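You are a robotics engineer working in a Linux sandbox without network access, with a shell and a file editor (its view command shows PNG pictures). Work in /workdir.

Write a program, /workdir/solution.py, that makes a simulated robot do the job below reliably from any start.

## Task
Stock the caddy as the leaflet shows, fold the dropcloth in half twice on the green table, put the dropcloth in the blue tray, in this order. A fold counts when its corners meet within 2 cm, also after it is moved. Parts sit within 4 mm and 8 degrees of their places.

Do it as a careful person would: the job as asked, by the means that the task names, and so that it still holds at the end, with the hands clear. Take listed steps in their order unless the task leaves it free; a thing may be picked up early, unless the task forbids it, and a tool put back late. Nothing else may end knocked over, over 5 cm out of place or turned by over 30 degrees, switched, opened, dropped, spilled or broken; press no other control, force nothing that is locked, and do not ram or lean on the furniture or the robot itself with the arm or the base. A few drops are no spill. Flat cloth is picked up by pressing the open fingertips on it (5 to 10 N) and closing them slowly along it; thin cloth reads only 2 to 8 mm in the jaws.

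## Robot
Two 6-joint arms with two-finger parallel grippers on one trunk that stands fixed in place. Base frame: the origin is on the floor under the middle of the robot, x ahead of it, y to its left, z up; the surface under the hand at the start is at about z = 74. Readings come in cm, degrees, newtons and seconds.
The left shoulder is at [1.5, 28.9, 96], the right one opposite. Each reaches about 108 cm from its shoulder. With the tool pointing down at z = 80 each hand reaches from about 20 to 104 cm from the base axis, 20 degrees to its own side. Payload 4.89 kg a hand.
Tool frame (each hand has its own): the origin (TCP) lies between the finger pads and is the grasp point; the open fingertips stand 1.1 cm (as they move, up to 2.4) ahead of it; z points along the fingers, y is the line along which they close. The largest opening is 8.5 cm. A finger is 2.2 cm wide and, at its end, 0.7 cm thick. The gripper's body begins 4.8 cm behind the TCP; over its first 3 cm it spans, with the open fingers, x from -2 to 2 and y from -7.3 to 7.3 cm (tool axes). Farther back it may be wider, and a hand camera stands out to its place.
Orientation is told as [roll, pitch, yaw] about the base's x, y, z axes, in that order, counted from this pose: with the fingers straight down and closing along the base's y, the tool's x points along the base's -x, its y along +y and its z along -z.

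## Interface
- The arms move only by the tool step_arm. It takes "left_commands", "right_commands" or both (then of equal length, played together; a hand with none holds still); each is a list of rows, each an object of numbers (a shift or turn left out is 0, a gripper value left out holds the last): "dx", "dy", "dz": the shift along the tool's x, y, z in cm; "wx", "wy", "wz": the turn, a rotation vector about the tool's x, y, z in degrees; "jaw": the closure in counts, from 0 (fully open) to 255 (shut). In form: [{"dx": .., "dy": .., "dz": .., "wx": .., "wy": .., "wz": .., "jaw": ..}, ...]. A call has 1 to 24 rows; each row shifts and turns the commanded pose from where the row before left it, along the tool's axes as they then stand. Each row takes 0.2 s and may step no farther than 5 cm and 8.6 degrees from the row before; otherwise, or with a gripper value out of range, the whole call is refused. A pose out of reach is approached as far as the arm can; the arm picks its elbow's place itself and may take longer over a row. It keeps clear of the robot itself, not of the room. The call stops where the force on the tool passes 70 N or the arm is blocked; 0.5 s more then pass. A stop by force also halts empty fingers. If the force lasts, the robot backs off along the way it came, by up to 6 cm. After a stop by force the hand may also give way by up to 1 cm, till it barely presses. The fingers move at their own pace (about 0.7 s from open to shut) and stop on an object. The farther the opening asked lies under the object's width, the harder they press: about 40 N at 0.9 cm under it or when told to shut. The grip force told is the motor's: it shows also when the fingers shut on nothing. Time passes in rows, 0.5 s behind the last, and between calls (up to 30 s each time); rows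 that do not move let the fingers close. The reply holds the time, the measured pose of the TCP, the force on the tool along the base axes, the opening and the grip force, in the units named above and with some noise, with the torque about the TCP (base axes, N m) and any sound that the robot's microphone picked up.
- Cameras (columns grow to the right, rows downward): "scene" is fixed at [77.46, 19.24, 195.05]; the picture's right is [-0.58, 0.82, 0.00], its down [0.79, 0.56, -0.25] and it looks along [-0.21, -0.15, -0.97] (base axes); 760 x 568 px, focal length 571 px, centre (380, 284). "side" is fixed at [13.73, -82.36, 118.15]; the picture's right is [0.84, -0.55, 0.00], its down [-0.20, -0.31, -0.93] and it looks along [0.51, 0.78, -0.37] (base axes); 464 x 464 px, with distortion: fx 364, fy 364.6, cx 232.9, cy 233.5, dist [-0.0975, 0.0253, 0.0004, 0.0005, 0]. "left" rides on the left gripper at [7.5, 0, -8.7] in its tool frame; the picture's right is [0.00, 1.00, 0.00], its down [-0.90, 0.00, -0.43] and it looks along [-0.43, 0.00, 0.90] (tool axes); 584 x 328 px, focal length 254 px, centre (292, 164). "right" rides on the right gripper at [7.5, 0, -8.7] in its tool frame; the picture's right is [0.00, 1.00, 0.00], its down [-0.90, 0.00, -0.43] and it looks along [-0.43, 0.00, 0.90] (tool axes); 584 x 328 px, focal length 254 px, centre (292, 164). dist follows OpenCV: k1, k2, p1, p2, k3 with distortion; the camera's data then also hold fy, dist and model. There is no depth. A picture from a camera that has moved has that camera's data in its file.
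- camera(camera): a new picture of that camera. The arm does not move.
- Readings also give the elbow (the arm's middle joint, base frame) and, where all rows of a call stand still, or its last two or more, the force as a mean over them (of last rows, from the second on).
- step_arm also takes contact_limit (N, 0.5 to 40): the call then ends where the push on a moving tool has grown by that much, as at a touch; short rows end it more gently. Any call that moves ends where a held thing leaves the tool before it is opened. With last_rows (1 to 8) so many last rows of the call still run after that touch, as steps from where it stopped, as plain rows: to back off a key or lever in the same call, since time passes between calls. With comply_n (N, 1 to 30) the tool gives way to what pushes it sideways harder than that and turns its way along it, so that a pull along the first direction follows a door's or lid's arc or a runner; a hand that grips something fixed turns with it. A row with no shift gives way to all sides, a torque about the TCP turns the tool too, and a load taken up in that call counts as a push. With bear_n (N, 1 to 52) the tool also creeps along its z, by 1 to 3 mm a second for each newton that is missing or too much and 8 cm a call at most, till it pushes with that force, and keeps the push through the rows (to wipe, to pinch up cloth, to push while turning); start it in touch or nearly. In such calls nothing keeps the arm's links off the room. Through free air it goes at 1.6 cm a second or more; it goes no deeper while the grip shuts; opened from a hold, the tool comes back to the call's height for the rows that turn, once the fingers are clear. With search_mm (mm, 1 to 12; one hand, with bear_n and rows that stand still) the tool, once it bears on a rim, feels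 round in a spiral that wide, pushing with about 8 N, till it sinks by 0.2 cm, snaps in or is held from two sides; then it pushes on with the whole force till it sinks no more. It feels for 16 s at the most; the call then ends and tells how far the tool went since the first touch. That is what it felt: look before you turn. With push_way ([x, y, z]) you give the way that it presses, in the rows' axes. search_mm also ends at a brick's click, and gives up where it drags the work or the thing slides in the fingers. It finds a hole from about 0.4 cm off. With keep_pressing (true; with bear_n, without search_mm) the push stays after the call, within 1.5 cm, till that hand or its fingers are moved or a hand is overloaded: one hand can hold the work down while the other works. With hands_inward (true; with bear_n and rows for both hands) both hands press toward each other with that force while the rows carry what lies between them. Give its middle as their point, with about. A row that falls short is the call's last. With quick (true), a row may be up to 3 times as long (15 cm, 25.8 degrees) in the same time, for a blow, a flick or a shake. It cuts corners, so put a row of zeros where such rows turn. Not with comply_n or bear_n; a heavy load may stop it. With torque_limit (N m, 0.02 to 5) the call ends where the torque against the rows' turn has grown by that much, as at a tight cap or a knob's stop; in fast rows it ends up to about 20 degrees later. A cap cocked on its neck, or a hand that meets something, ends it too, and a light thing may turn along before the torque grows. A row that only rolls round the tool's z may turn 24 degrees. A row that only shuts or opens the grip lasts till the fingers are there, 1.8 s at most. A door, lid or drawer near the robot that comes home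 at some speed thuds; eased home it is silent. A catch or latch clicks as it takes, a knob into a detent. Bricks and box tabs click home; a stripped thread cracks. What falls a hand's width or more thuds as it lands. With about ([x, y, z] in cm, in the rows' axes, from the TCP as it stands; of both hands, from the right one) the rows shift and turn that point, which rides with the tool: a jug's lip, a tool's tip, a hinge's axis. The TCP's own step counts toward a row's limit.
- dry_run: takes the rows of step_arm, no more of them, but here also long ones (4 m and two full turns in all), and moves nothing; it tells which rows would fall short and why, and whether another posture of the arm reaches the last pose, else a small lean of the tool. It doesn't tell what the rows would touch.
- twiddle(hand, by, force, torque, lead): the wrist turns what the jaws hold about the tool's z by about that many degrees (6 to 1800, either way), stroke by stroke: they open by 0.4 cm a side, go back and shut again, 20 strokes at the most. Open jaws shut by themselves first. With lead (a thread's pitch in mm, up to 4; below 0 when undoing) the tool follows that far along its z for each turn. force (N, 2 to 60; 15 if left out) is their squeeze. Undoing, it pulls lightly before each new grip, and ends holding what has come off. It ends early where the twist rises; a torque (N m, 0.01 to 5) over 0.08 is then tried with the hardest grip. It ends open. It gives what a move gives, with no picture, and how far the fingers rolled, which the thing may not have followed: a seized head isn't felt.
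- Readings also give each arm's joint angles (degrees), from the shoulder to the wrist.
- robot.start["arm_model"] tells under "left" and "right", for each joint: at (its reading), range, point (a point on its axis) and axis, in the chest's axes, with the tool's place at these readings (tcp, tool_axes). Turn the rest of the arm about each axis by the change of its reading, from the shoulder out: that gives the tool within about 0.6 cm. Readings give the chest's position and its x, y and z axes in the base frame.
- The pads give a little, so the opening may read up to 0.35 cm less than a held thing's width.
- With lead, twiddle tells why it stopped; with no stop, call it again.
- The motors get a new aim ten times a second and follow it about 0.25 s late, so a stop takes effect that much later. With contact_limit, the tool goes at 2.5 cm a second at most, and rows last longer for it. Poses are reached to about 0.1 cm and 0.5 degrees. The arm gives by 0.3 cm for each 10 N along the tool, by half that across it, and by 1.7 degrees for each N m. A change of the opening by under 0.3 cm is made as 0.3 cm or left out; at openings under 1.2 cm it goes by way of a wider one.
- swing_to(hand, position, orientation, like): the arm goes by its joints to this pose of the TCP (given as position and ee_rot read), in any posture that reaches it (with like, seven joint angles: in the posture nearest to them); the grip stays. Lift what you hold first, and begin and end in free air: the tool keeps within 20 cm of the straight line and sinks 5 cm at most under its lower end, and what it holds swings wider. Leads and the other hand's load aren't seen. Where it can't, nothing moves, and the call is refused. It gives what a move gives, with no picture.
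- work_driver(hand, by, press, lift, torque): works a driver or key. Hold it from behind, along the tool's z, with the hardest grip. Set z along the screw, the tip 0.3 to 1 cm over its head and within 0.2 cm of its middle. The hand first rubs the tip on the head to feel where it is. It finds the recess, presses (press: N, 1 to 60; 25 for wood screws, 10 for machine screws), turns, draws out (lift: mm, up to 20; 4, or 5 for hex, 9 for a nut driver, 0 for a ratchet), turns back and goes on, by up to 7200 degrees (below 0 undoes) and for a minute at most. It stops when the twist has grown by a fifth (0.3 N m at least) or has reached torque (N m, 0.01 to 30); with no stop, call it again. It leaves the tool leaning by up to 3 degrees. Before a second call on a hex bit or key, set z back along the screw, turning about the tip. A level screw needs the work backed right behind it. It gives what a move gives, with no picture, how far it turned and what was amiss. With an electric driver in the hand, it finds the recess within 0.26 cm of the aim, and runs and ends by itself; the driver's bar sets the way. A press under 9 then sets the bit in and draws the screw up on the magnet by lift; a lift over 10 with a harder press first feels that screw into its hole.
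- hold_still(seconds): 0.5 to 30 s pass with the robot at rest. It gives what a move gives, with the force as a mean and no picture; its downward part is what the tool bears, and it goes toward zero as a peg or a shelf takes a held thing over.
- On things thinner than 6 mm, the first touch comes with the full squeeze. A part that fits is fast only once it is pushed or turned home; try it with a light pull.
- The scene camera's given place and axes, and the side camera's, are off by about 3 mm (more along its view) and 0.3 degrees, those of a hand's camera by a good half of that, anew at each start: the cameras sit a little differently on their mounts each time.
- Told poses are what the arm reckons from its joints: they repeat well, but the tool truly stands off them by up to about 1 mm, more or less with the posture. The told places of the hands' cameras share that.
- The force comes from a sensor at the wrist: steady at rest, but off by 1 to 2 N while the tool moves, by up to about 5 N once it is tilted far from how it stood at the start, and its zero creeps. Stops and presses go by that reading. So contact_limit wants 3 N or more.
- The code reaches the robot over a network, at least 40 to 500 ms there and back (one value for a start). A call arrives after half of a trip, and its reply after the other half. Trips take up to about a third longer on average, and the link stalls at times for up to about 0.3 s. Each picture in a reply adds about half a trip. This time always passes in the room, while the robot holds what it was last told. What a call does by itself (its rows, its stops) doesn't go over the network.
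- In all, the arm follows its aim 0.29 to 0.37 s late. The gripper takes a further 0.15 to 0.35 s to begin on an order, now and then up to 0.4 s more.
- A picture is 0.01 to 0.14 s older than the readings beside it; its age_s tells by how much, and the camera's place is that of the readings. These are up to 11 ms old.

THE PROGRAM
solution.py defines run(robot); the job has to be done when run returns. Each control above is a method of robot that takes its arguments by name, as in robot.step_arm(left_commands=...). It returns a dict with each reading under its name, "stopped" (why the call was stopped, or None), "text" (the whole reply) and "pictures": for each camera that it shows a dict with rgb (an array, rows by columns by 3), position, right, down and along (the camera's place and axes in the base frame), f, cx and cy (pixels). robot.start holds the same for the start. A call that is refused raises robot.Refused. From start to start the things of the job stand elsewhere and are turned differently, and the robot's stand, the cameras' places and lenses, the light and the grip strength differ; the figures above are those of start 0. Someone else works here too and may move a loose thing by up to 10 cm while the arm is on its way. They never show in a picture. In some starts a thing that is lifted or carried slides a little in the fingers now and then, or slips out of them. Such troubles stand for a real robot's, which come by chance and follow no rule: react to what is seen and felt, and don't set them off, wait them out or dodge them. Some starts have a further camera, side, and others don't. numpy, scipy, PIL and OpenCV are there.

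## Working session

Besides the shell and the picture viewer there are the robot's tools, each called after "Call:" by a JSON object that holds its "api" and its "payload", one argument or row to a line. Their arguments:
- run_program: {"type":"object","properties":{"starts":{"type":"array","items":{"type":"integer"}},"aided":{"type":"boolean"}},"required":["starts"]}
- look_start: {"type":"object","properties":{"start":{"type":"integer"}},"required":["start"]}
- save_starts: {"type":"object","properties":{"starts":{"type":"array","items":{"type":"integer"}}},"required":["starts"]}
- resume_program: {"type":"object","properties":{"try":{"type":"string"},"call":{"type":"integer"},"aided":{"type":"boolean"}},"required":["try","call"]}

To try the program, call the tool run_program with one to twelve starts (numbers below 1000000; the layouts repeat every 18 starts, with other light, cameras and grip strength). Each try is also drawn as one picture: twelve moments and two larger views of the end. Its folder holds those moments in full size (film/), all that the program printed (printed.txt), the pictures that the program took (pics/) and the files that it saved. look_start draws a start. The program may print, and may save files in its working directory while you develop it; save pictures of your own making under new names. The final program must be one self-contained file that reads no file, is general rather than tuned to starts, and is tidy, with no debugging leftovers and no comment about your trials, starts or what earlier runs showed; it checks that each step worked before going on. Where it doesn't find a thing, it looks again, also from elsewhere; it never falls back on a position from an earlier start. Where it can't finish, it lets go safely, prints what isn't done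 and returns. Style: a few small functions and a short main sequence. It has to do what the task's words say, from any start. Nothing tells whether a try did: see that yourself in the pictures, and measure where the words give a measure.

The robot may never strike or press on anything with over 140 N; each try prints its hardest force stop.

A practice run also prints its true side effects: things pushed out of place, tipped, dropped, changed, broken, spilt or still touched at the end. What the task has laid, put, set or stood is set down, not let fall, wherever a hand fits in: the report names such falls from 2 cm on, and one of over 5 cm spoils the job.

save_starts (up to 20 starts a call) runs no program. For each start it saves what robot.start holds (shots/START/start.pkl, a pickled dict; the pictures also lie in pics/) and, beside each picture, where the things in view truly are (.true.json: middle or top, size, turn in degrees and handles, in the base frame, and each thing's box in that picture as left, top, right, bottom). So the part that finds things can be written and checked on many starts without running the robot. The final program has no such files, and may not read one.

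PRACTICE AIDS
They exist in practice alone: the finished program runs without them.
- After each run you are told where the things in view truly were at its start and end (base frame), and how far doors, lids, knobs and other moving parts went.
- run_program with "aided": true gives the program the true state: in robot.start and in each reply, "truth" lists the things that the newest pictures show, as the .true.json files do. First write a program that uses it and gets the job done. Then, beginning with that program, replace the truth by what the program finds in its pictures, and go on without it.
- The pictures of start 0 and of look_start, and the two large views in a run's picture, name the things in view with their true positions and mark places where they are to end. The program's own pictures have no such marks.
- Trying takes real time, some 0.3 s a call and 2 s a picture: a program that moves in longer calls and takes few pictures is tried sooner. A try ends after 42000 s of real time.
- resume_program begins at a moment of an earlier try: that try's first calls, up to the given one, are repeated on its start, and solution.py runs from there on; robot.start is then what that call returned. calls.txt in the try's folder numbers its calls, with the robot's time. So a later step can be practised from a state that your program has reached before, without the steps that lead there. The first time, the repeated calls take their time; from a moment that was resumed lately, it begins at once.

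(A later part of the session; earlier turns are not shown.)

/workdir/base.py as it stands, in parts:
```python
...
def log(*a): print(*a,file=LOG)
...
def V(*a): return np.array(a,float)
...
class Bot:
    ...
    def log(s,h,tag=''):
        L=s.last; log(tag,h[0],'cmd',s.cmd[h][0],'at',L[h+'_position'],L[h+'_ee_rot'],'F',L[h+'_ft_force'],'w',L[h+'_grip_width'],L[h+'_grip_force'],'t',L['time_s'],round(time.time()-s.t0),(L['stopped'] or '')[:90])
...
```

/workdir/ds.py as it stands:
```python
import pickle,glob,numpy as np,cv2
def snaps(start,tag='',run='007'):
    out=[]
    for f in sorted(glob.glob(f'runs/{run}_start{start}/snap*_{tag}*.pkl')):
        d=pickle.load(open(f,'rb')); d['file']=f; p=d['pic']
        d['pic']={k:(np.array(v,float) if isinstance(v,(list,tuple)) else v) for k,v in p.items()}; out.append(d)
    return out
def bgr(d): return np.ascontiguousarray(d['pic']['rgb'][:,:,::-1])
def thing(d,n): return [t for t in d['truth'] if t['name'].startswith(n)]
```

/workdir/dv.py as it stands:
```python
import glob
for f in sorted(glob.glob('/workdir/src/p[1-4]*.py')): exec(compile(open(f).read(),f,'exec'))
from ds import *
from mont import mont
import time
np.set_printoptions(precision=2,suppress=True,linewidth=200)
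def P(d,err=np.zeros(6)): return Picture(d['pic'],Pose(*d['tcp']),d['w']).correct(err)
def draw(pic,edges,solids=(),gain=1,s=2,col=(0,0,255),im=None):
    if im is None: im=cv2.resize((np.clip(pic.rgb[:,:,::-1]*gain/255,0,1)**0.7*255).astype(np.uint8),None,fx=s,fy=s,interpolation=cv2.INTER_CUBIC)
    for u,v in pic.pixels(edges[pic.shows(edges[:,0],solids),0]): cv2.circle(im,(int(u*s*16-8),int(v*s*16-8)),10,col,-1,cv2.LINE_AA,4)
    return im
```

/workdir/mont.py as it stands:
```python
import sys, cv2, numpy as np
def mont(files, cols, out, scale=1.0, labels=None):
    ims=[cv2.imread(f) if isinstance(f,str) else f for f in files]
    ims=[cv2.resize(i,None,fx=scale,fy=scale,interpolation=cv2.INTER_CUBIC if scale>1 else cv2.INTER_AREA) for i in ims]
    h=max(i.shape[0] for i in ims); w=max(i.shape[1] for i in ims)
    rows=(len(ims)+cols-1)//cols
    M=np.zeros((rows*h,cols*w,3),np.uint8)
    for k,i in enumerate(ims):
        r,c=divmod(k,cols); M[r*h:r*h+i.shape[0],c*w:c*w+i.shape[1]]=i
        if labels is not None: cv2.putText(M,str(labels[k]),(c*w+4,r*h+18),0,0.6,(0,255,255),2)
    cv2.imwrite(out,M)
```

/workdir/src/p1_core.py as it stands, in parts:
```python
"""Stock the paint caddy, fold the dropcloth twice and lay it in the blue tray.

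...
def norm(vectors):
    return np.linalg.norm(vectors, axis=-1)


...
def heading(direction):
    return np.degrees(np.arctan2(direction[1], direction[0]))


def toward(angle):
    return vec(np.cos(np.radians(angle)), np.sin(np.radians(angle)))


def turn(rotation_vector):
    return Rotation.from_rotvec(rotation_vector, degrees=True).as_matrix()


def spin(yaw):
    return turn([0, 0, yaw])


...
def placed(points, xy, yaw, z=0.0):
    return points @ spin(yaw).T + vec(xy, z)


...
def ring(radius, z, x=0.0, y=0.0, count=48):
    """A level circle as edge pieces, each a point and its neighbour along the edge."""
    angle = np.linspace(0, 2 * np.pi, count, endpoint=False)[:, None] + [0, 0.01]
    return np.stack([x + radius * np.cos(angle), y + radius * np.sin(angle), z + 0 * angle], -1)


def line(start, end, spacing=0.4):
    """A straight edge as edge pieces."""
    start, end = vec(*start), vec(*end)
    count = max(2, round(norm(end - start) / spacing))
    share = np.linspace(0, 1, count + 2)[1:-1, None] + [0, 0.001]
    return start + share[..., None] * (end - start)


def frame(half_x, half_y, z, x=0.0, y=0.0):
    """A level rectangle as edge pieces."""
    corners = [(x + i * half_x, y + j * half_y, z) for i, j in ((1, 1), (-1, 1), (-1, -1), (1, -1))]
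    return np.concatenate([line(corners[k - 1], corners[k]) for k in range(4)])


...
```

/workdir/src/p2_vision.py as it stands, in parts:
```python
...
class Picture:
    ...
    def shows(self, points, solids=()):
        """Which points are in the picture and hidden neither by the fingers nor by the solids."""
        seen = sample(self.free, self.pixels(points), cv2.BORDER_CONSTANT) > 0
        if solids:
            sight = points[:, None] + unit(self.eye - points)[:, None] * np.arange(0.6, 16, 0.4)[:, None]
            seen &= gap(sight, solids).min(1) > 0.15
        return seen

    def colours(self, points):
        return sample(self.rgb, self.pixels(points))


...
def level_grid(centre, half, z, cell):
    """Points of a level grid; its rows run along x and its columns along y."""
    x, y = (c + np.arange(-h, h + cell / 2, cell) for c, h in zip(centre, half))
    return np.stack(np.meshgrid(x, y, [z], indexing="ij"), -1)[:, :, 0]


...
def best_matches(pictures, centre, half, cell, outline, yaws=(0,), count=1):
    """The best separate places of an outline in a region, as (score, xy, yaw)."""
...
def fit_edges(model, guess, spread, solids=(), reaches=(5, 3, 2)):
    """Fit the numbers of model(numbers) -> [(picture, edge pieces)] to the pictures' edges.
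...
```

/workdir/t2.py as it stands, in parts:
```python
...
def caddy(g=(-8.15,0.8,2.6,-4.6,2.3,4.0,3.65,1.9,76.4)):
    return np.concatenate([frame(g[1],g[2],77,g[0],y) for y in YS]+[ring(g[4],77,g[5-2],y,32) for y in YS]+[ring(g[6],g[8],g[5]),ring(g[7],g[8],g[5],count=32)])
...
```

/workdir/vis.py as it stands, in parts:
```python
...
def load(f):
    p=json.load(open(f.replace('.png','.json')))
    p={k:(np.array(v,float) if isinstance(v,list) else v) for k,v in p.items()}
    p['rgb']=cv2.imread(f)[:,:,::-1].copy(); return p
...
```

View /workdir/v/a.png

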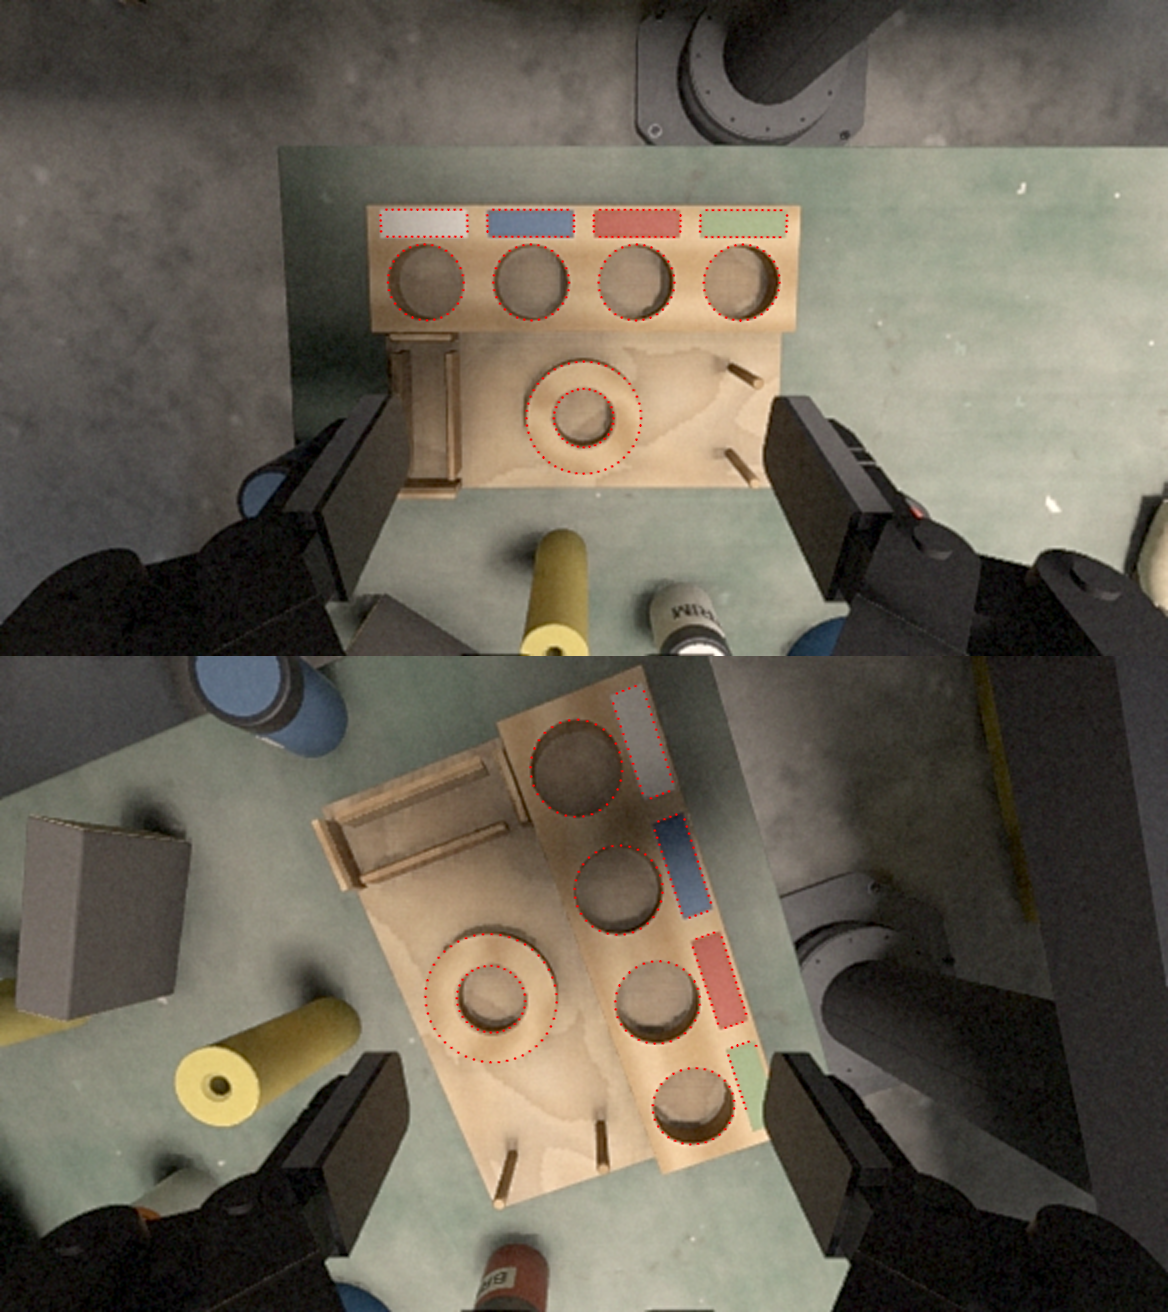

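```bash
cd /workdir && cat > t3.py <<'E'
exec(open('dv.py').read())
YS=(-9.6,-3.2,3.2,9.6)
C=np.concatenate([frame(.8,2.6,77,-8.15,y) for y in YS]+[ring(2.3,77,-4.6,y,32) for y in YS]+[ring(3.65,76.4,4),ring(1.9,76.4,4,count=32)])
ERR=pickle.load(open('err.pkl','rb')); V=[]
for s in range(19,30):
    S=snaps(s); true=np.array(thing(S[0],'paint caddy')[0]['centre'][:2])
    for d in S[1:6]:
        p=P(d,ERR[s]); n=fit_edges(lambda m:[(p,placed(C,m[:2],m[2]))],vec(true,0),vec(1,1,3))[0]; V.append((p,n))
def geo(name,f,g,sp=.3):
    n,q=fit_edges(lambda g:[(p,placed(f(*g),n[:2],n[2])) for p,n in V],vec(*g),sp,reaches=(3,2,2)); print(name,np.round(n,3).tolist(),round(q,2))
geo('patch',lambda x,a,b,z,d:np.concatenate([frame(.8,2.6,0)*[a/.8,b/2.6,1]+[x,y*d,z] for y in(-1.5,-.5,.5,1.5)]),(-8.15,.8,2.6,77,6.4))
geo('well',lambda x,r,z,d:np.concatenate([ring(r,z,x,y*d) for y in(-1.5,-.5,.5,1.5)]),(-4.6,2.3,77,6.4))
geo('hub',lambda x,y,a,b,z:np.concatenate([ring(a,z,x,y),ring(b,z,x,y)]),(4,0,3.65,1.9,76.4))
geo('block',lambda x,y,a,b,z:frame(3.8,13,0)*[a/3.8,b/13,1]+[x,y,z],(-5.4,0,3.8,13,77))
geo('peg1',lambda x,y,r,z:ring(r,z,x,y,12),(1,9.8,.32,80))
geo('peg2',lambda x,y,r,z:ring(r,z,x,y,12),(6.8,9.8,.32,80))
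geo('slot',lambda x,y,a,b,z:frame(4.8,1.4,0)*[a/4.8,b/1.4,1]+[x,y,z],(3.8,-9.95,4.8,1.4,77))
geo('plate',lambda x,y,z:np.concatenate([line((9.2,-8,0),(9.2,13,0))+[x-9.2,0,z],line((-1,13,0),(9.2,13,0))+[0,y-13,z]]),(9.2,12.6,74.8))
g=level_grid((0,0),(10.5,14),77,0.025); A=0;W=0
for p,n in V:
    G=placed(g,n[:2],n[2]); m=p.shows(G)[...,None]; A=A+p.colours(G)*m; W=W+m
im=(A/np.maximum(W,1))[:,:,::-1].astype(np.uint8).copy()
for x in range(-10,11): cv2.putText(im,str(x),(0,int((x+10.5)*40)+4),0,.4,(0,255,255)); cv2.line(im,(25,int((x+10.5)*40)),(45,int((x+10.5)*40)),(0,255,255))
for y in range(-13,14): cv2.putText(im,str(y),(int((y+14)*40)-8,835),0,.4,(0,255,255)); cv2.line(im,(int((y+14)*40),805),(int((y+14)*40),820),(0,255,255))
cv2.imwrite('v/a.png',im)
E
python3 t3.py
```

```text
patch [-8.136, 0.814, 2.595, 77.032, 6.405] 0.9
well [-4.615, 2.296, 76.98, 6.402] 0.98
hub [3.986, 0.0, 3.617, 1.954, 76.31] 0.89
block [-5.427, 0.008, 3.8, 13.034, 76.94] 0.93
peg1 [1.023, 9.83, 0.282, 80.031] 0.83
peg2 [6.806, 9.819, 0.234, 80.007] 0.87
slot [3.841, -9.907, 4.929, 1.409, 76.796] 0.8
plate [9.181, 12.994, 74.89] 0.99
```

View /workdir/v/a.png

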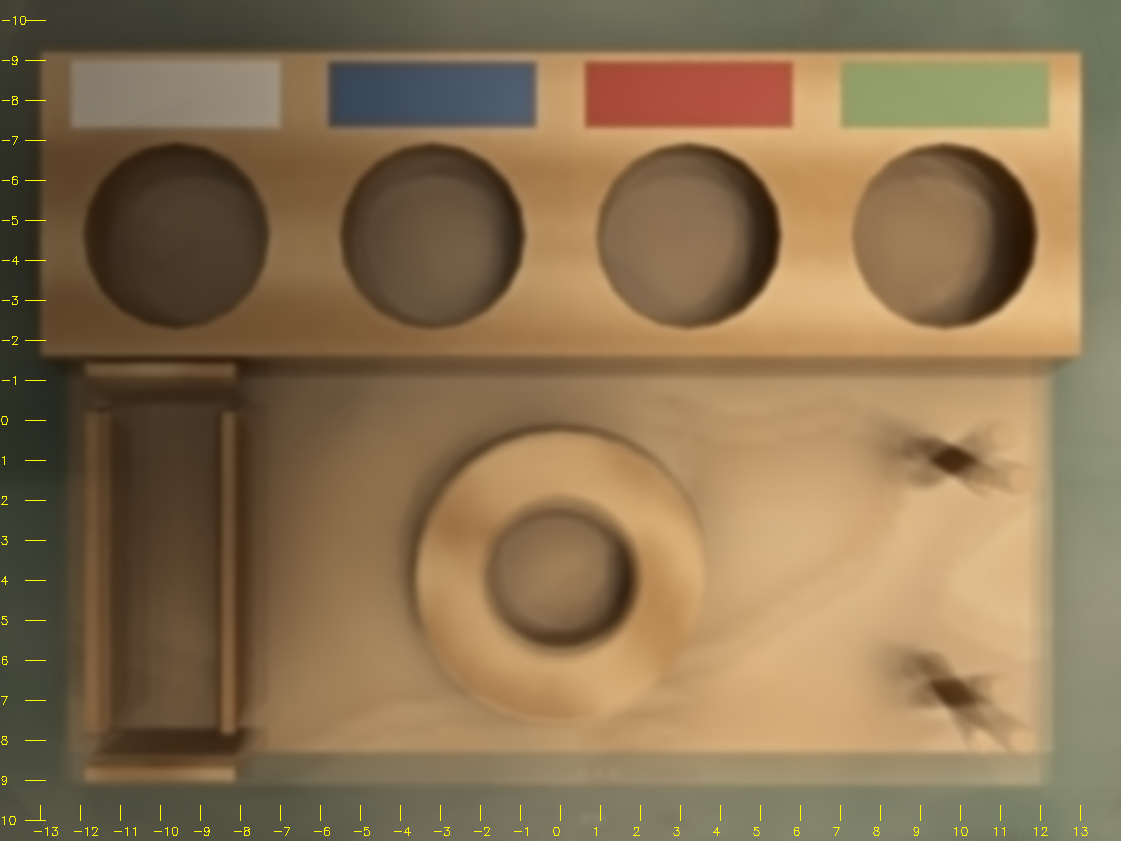

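```bash
cd /workdir && cat > t4.py <<'E'
exec(open('dv.py').read())
ERR=pickle.load(open('err.pkl','rb'))
def views(names,tags=('hover','survey')):
    V=[]
    for s in range(19,30):
        for d in snaps(s):
            if d['tag'].startswith(tags):
                p=None
                for t in d['truth']:
                    if t['name'].startswith(names) and t.get('tilt')==0 and t['foot_top_z'][0]==74 and (d['tag']=='survey' or t['name'].startswith(d['tag'].split('_')[1])):
                        p=p or P(d,ERR[s])
                        if p.shows(vec(t['centre'][:2],t['foot_top_z'][1])[None])[0]: V.append((p,vec(t['centre'][:2],t['yaw'])))
    return V
def geo(name,V,f,g,sp=.3):
    n,q=fit_edges(lambda g:[(p,placed(f(*g),n[:2],n[2])) for p,n in V],vec(*g),sp,reaches=(3,2,2)); print(name,len(V),np.round(n,3).tolist(),round(q,2))
R=lambda r,z:ring(1,0)*[r,r,1]+[0,0,z]
V=views(('sage','brick','trim','slate'))[::2]; geo('lid',V,R,(1.85,79.8)); geo('ring',V,R,(2.25,79.6)); geo('foot',V,R,(2.15,74))
V=views('mini'); geo('sleeve',V,R,(1.75,84)); geo('bore',V,R,(.45,84)); geo('foot',V,R,(1.75,74))
V=views('wall'); geo('cap',V,R,(1.1,84)); geo('shoulder',V,R,(1.8,81));geo('foot',V,R,(1.8,74))
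V=views('painter'); geo('tape',V,R,(5,77.6)); geo('in',V,R,(3.9,77.6));geo('foot',V,R,(5,74))
V=views('sanding'); geo('block',V,lambda a,b,z:frame(1.25,4.6,0)*[a/1.25,b/4.6,1]+[0,0,z],(1.25,4.6,80.6))
ims=[]
for s,t in((19,'wall'),(24,'wall'),(19,'mini'),(24,'painter'),(19,'sanding'),(23,'sanding'),(24,'sanding'),(29,'sanding')):
    for k in('grip_','held_'):
        d=snaps(s,k+t)[0]; ims.append(((bgr(d)/255)**0.6*255).astype(np.uint8)[30:,(92 if t=='painter' else 162):][:,:260+(100 if 0 else 0)])
mont(ims,6,'v/a.png',1.0)
E
python3 t4.py
```

```text
lid 76 [1.811, 79.859] 0.81
ring 76 [2.189, 79.78] 0.72
foot 76 [2.163, 74.228] 0.51
sleeve 81 [1.741, 83.992] 0.8
bore 81 [0.414, 83.808] 0.78
foot 81 [1.763, 74.241] 0.53
cap 40 [1.066, 83.986] 0.77
shoulder 40 [1.796, 81.741] 0.68
foot 40 [1.795, 74.248] 0.54
tape 42 [4.987, 77.601] 0.86
in 42 [3.733, 77.64] 0.86
foot 42 [4.96, 74.095] 0.5
block 44 [1.227, 4.62, 80.514] 0.73
```

View /workdir/v/a.png

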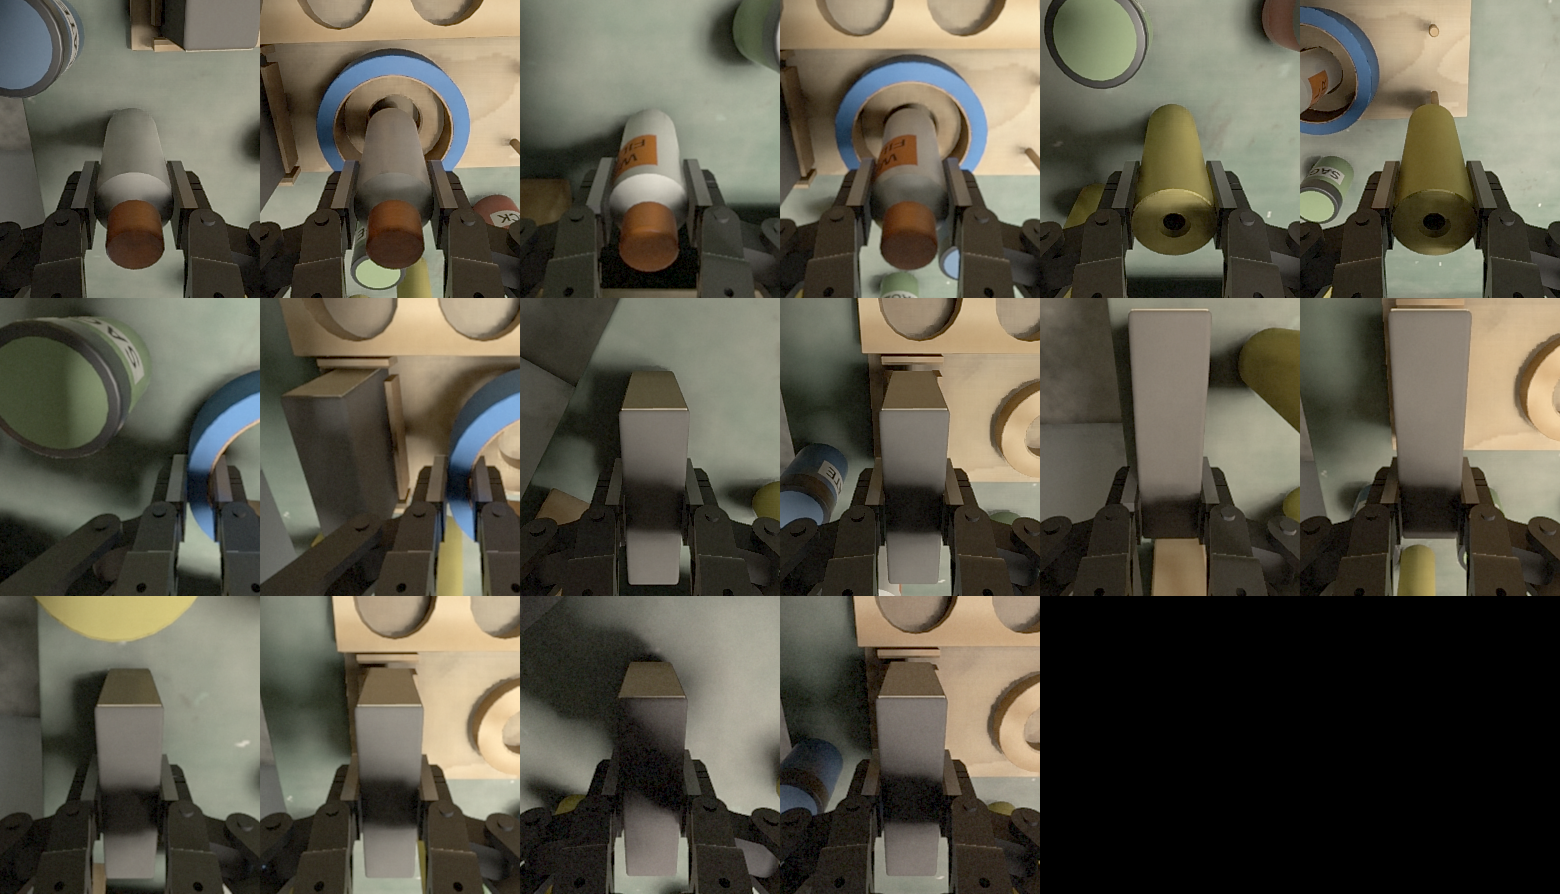

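```bash
cd /workdir && cat > t5.py <<'E'
exec(open('dv.py').read())
ERR=pickle.load(open('err.pkl','rb'))
from collections import defaultdict
D=defaultdict(list)
def tint(c): c=np.log(c+4); return vec(c[0]-c[1],c[2]-c[1],c.mean())
RR={'sage':1.2,'brick':1.2,'slate':1.2,'trim':1.2,'mini':1.1,'wall':.6,'painter':4.45,'sanding':.7}
for s in range(19,30):
    S=snaps(s); c=np.array(thing(S[0],'paint caddy')[0]['centre'][:2]); p=P(S[0],ERR[s])
    pat=[tint(np.median(p.colours(placed(frame(.4,2,77,-8.15,y)[:,0],c,0)),0)) for y in(-9.6,-3.2,3.2,9.6)]; w=pat[0]
    D['white'].append(w)
    for k in(1,2,3): D['patch%d'%k].append(pat[k]-w)
    for d in S:
        if d['tag'].startswith(('first','survey','hover')):
            p=P(d,ERR[s])
            for t in d['truth']:
                n=t['name'].split()[0]
                if n in RR and t['tilt']==0 and t['foot_top_z'][0]==74:
                    q=ring(RR[n],t['foot_top_z'][1],*t['centre'][:2])[:,0]; m=p.shows(q)
                    if m.mean()>.8: D[n].append(tint(np.median(p.colours(q[m]),0))-w)
            if d['tag']=='survey':
                for k,(x,y) in dict(table=(12,-16),table2=(30,28),floor=(15,-30)).items():
                    q=ring(1,74,c[0]+x,c[1]+y)[:,0]
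                    if p.shows(q).all(): D[k].append(tint(np.median(p.colours(q),0))-w)
                if thing(d,'dropcloth'):
                    q=ring(3,77,*thing(d,'dropcloth')[0]['centre'][:2])[:,0]
                    if p.shows(q).all(): D['cloth'].append(tint(np.median(p.colours(q),0))-w)
for k,v in D.items(): print(k.ljust(8),len(v),*[np.percentile(np.array(v)[:,i],[2,10,50,90,98]) for i in range(3)])
E
python3 t5.py
```

```text
white    11 [0.04 0.05 0.08 0.1  0.12] [-0.15 -0.13 -0.12 -0.11 -0.09] [4.92 4.95 5.24 5.38 5.39]
patch1   11 [-0.23 -0.22 -0.21 -0.19 -0.18] [0.25 0.25 0.27 0.29 0.3 ] [-0.62 -0.61 -0.57 -0.45 -0.45]
patch2   11 [0.61 0.61 0.66 0.69 0.7 ] [-0.14 -0.14 -0.12 -0.11 -0.11] [-0.65 -0.64 -0.59 -0.37 -0.37]
patch3   11 [-0.16 -0.15 -0.14 -0.13 -0.13] [-0.29 -0.28 -0.26 -0.23 -0.22] [-0.3  -0.29 -0.26 -0.04 -0.01]
sage     69 [-0.19 -0.18 -0.16 -0.15 -0.14] [-0.35 -0.33 -0.29 -0.26 -0.24] [-1.35 -0.93 -0.36 -0.18 -0.12]
slate    64 [-0.31 -0.29 -0.25 -0.23 -0.2 ] [0.25 0.26 0.29 0.31 0.33] [-2.05 -1.77 -0.78 -0.38 -0.26]
trim     71 [-0.1  -0.08 -0.02  0.    0.01] [-0.03 -0.01  0.02  0.11  0.11] [-0.64 -0.35  0.16  0.41  0.46]
wall     50 [0.34 0.5  0.69 0.75 0.77] [-1.41 -1.24 -0.9  -0.4  -0.22] [-1.93 -1.53 -0.73 -0.27 -0.04]
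brick    55 [0.58 0.63 0.68 0.76 0.8 ] [-0.18 -0.15 -0.11 -0.09 -0.09] [-1.37 -1.05 -0.41 -0.24 -0.18]
mini     102 [-0.05  0.01  0.08  0.1   0.1 ] [-0.71 -0.68 -0.63 -0.56 -0.48] [-1.11 -0.96 -0.35  0.06  0.18]
painter  47 [-0.53 -0.51 -0.49 -0.46 -0.46] [0.46 0.47 0.49 0.52 0.53] [-1.08 -0.85 -0.41 -0.17 -0.12]
sanding  49 [0.02 0.02 0.03 0.04 0.05] [-0.06 -0.04 -0.02 -0.01 -0.  ] [-1.63 -1.54 -1.06 -0.84 -0.82]
table    33 [-0.25 -0.1  -0.08 -0.02  0.53] [-0.39 -0.1  -0.08  0.    0.18] [-1.12 -1.   -0.78 -0.52 -0.4 ]
table2   33 [-0.59 -0.27 -0.17  0.25  0.45] [-0.69 -0.62 -0.1   0.1   0.35] [-2.03 -1.91 -0.47 -0.25 -0.05]
cloth    9 [0.03 0.04 0.05 0.06 0.06] [-0.16 -0.15 -0.14 -0.13 -0.12] [-0.22 -0.15 -0.04  0.15  0.19]
floor    22 [-0.03 -0.01 -0.    0.01  0.02] [-0.04 -0.04 -0.02  0.01  0.04] [-1.19 -1.1  -0.96 -0.78 -0.71]
```

```bash
cd /workdir && cat > src/p3_parts.py <<'E'

# ---------------------------------------------------------------- the caddy and its parts

Shape = namedtuple("Shape", "half radius height top spots width depth")

POT = Shape((0, 0), 2.17, 5.8, np.concatenate([ring(1.81, 5.85), ring(2.2, 5.8)]), ring(1.2, 5.8), 4.45, 2.2)
SLEEVE = Shape((0, 0), 1.75, 10, np.concatenate([ring(1.745, 10), ring(0.42, 9.85, count=12)]), ring(1.1, 10), 3.5, 3.6)
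BOTTLE = Shape((0, 0), 1.8, 10, ring(1.07, 10), ring(0.6, 10), 3.6, 4.8)
TAPE = Shape((0, 0), 4.99, 3.6, np.concatenate([ring(4.99, 3.6, count=72), ring(3.74, 3.6)]), ring(4.45, 3.6), 1.25, 1.7)
BLOCK = Shape((4.6, 1.24), 0, 6.6, frame(4.6, 1.24, 6.55), frame(3.5, 0.6, 6.6), 2.5, 3.0)

WELL_X, WELLS_Y = -4.6, (9.6, 3.2, -3.2, -9.6)
HUB, SLOT, PEGS = (4.0, 0.0), (3.8, -10.0), ((6.8, 9.81), (1.0, 9.81))
CADDY_FLOOR, CADDY_TOP = TABLE + 0.9, TABLE + 3.0
CADDY_FRONT = np.concatenate([frame(0.81, 2.6, CADDY_TOP, -8.13, y) for y in WELLS_Y]
                             + [ring(2.3, CADDY_TOP, WELL_X, y, 32) for y in WELLS_Y]
                             + [frame(3.8, 13.02, CADDY_TOP, -5.41)])
CADDY_EDGES = np.concatenate([CADDY_FRONT, ring(3.62, TABLE + 2.35, *HUB), ring(1.95, TABLE + 2.35, *HUB, 32),
                              line((9.2, -7, CADDY_FLOOR), (9.2, 13, CADDY_FLOOR)),
                              line((-1, 13, CADDY_FLOOR), (9.2, 13, CADDY_FLOOR))])


def tint(colours):
    """Redness, blueness and brightness of the median colour, on a log scale."""
    red, green, blue = np.log(np.median(colours, axis=0) + 4)
    return vec(red - green, blue - green, (red + green + blue) / 3)


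def patch_tints(picture, caddy):
    """The tints of the colour patches in front of the wells."""
    spots = [placed(frame(0.4, 2, CADDY_TOP, -8.13, y)[:, 0], caddy[:2], caddy[2]) for y in WELLS_Y]
    return np.array([tint(picture.colours(points)) for points in spots])


def outline(shape, eye):
    """The edges of a part that can be seen from eye, all in the part's own frame."""
    body = 7.6 if shape is BOTTLE else 4.2 if shape is POT else shape.height
    if shape is BLOCK:
        foot = frame(*shape.half, 0.05)
        corners = [vec(shape.half) * sign for sign in product((-1, 1), repeat=2)]
        corners = [corner for corner in corners if ((eye[:2] - corner) * corner > 0).any()]
    else:
        foot = ring(shape.radius, 0.05, count=72)
        aside = np.degrees(np.arccos(min(1, shape.radius / norm(eye[:2]))))
        corners = [shape.radius * toward(heading(eye) + side * aside) for side in (-1, 1) if aside]
    outward = (foot[:, 1] - foot[:, 0])[:, [1, 0]] * (1, -1)
    foot = foot[(outward * (eye - foot[:, 0])[:, :2]).sum(1) > 0]
    return np.concatenate([shape.top, foot] + [line((*c, 0), (*c, body)) for c in corners])


def fit_part(pictures, shape, pose, spread, solids=()):
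    """Refine a part's pose (the middle of its foot, and its axes); returns it with the fit's quality."""
    outlines = [outline(shape, (picture.eye - pose.place) @ pose.axes) for picture in pictures]
    middle = vec(0, 0, shape.height / 2)

    def moved(numbers):
        axes = pose.axes @ turn(numbers[3:])
        return Pose(pose.place + pose.axes @ (numbers[:3] + middle) - axes @ middle, axes)

    def model(numbers):
        place, axes = moved(numbers)
        return [(picture, place + edges @ axes.T) for picture, edges in zip(pictures, outlines)]

    numbers, quality = fit_edges(model, np.zeros(6), vec(*spread), solids)
    return moved(numbers), quality


def top_tint(pictures, shape, pose):
    spots = pose.place + shape.spots[:, 0] @ pose.axes.T
    colours = np.concatenate([picture.colours(spots)[picture.shows(spots)] for picture in pictures])
    return tint(colours) if len(colours) > 8 else vec(9, 9, 9)


def colour_miss(shape, seen, wanted):
    """How far a top's tint is from the wanted one; up to 1 is a match."""
    allowed = vec(0.4, 0.65, 9) if shape is BOTTLE else vec(0.1, 0.12, 1) if shape is BLOCK else vec(0.14, 0.17, 2)
    return norm((seen - wanted) / allowed)


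def find_standing(pictures, shape, wanted, centre, half, cell):
    """Upright parts of this shape and tint in a region, best first, as (score, pose)."""
    yaws = range(-90, 90, 4) if shape is BLOCK else (0,)
    found = []
    for score, xy, yaw in best_matches(pictures, centre, half, cell, shape.top + vec(0, 0, TABLE), yaws, 12):
        pose = Pose(vec(xy, TABLE), spin(yaw))
        miss = colour_miss(shape, top_tint(pictures, shape, pose), wanted)
        if score > 0.15 and miss < 1:
            pose, quality = fit_part(pictures, shape, pose, (1, 1, 0.02, 0.1, 0.1, 5))
            found.append((score + quality - 0.2 * miss, pose))
    return sorted(found, key=lambda entry: -entry[0])

E
cat > t6.py <<'E'
exec(open('dv.py').read())
ERR=pickle.load(open('err.pkl','rb'))
def wants(S,s):
    c=np.array(thing(S[0],'paint caddy')[0]['centre'][:2]); T=patch_tints(P(S[0],ERR[s]),vec(c,0)); w=T[3]
    return c,dict(sage=(POT,T[0]),brick=(POT,T[1]),slate=(POT,T[2]),trim=(POT,T[3]),mini=(SLEEVE,w+[.07,-.62,-.4]),wall=(BOTTLE,w+[.62,-.85,-.7]),painter=(TAPE,w+[-.49,.49,-.4]),sanding=(BLOCK,w+[.03,-.02,-1.1]))
if __name__=='__main__':
  for s in range(19,30):
    S=snaps(s); c,W=wants(S,s); pics=[P(d,ERR[s]) for d in [S[0]]+S[6:9]]; t0=time.time(); o=[]
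    for n,(sh,w) in W.items():
        F=find_standing(pics,sh,w,c+(13,10),(25,30),0.2); T=[t for d in S[:9] for t in thing(d,n)]
        e=[min(norm(p.place[:2]-t['centre'][:2]) for t in T) for _,p in F]; k=2 if n=='mini' else 1
        o.append(n[:3]+' '+' '.join(f'{a[0]:.2f}'+(f'/{b:.1f}' if b>.25 else '') for a,b in zip(F[:k+1],e)))
    print(s,' | '.join(o),round(time.time()-t0))
E
python3 t6.py
```

```text
19 sag 1.57 0.64/27.1 | bri 1.64 | sla 1.60 | tri 1.52 0.84/0.8 | min 1.75 1.71 | wal 1.53 | pai 1.78 | san 1.35 1.14/38.1 3
20 sag 1.42 | bri 1.54 | sla 1.52 | tri 1.40 0.43/28.5 | min 1.68 | wal 1.38 | pai 1.77 | san 1.28 0.92/1.3 2
21 sag 1.54 | bri 1.56 | sla 1.40 | tri 1.44 | min 1.68 1.66 | wal 1.39 | pai 1.67 | san 1.24 0.82/30.1 2
22 sag 1.64 | bri 1.62 | sla 1.59 | tri 1.31/0.7 | min 1.73 1.71 | wal 1.49 | pai 1.80 | san 1.54 1.05/2.0 3
23 sag 1.57 | bri 1.55 | sla 1.68 | tri 1.43 0.39/26.9 | min 1.79 1.78 | wal 1.27 | pai 1.81 | san 1.42 0.95/33.6 2
24 sag 1.46 0.60/41.6 | bri 1.71 | sla 1.51 | tri 1.41 | min 1.76 1.69 | wal 1.54 | pai 1.75 | san 1.42 2
25 sag 1.58 | bri 1.65 | sla 1.59 | tri 1.62 | min 1.72 1.62 | wal 1.39 | pai 1.81 | san 1.27 2
26 sag 1.47 | bri 1.59 | sla 1.57 | tri 1.52 | min 1.66 1.59 | wal 1.48 | pai 1.69 | san 1.35 1.02/38.1 3
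27 sag 1.58 | bri 1.62 | sla 1.63 | tri 1.49 0.55/36.4 | min 1.67 1.58 | wal 1.47 | pai 1.75 | san 1.45 3
28 sag 1.59 | bri 1.63 | sla 1.55 | tri 1.48 | min 1.76 1.65 | wal 1.54 | pai 1.75 | san 1.53 1.02/37.1 3
29 sag 1.71 | bri 1.62 | sla 1.61 | tri 1.44 0.45/10.5 | min 1.72 1.68 | wal 1.44 | pai 1.75 | san 1.33 3
```

```bash
cd /workdir && cat > t7.py <<'E'
exec(open('t6.py').read().split('if __name__')[0])
s=20; S=snaps(s); c,W=wants(S,s); print(c,[t['centre'] for t in thing(S[0],'mini')])
pics=[P(d,ERR[s]) for d in [S[0]]+S[6:9]]
for sc,xy,y in best_matches(pics,c+(13,10),(25,30),.2,SLEEVE.top+vec(0,0,74),(0,),5): print(round(sc,2),xy,top_tint(pics,SLEEVE,Pose(vec(xy,74),np.eye(3)))-W['mini'][1])
mont([bgr(d) for d in [S[0]]+S[6:9]],2,'v/a.png')
E
python3 t7.py
```

```text
[ 34. -23.] [[58.2, -12.5, 79.0], [44.1, 4.2, 79.0]]
0.87 [ 58.25 -12.55] [-0.06  0.05  0.34]
0.74 [44.05  4.25] [-0.2   0.24  0.5 ]
0.66 [ 38.65 -24.95] [ 0.1   0.4  -0.18]
0.6 [ 31.65 -32.95] [ 0.06  0.44 -0.32]
0.54 [ 31.65 -27.75] [ 0.06  0.46 -0.22]
```

View /workdir/v/a.png

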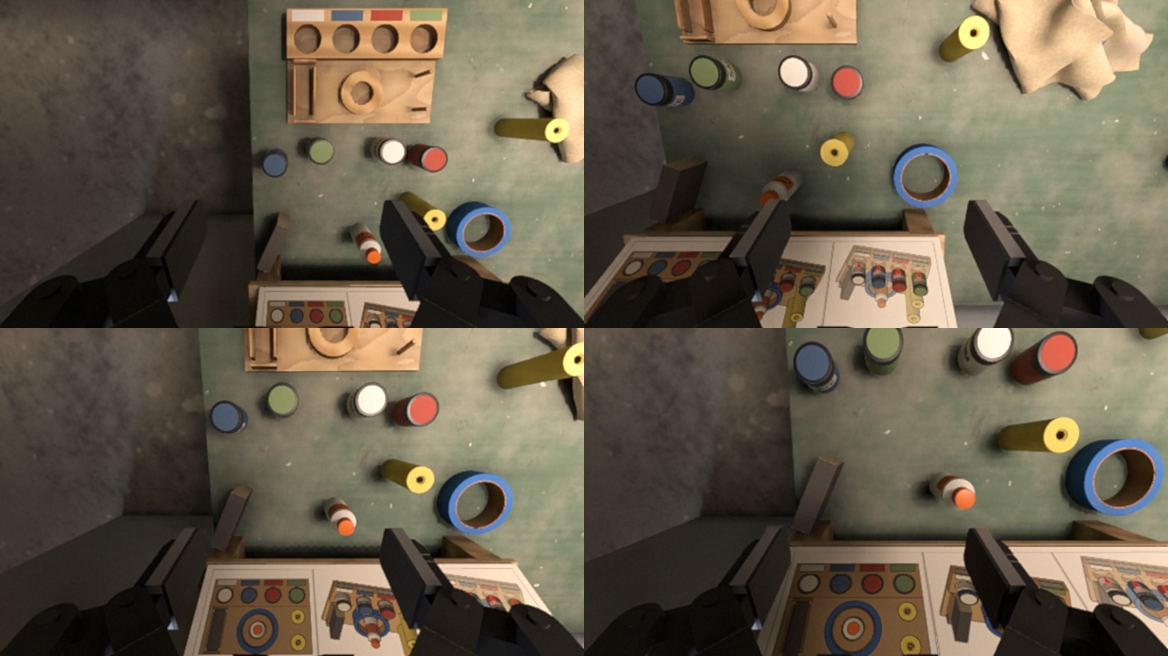

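```bash
cd /workdir && cat > t8.py <<'E'
exec(open('dv.py').read())
ERR=pickle.load(open('err.pkl','rb')); ims=[]
for z in(84,85):
  g=level_grid((36,3),(5,28),z,0.04); A=0;W=0
  for s in range(19,30):
    S=snaps(s); c=np.array(thing(S[0],'paint caddy')[0]['centre'][:2])
    for d in S[6:9]+[S[0]]:
        p=P(d,ERR[s]); G=placed(g,c,0); m=p.shows(G)[...,None]; A=A+p.colours(G)*m; W=W+m
  im=((A/np.maximum(W,1)/255)**.7*255)[:,:,::-1].astype(np.uint8).copy()
  for x in range(32,41): cv2.putText(im,str(x),(0,int((x-31)*25)+4),0,.4,(0,255,255)); cv2.line(im,(25,int((x-31)*25)),(45,int((x-31)*25)),(0,255,255))
  for y in range(-24,31,2): cv2.putText(im,str(y),(int((y+25)*25)-8,12),0,.4,(0,255,255)); cv2.line(im,(int((y+25)*25),15),(int((y+25)*25),30),(0,255,255))
  ims.append(im)
mont(ims,1,'v/a.png')
E
python3 t8.py
```

```text
(no output)
```

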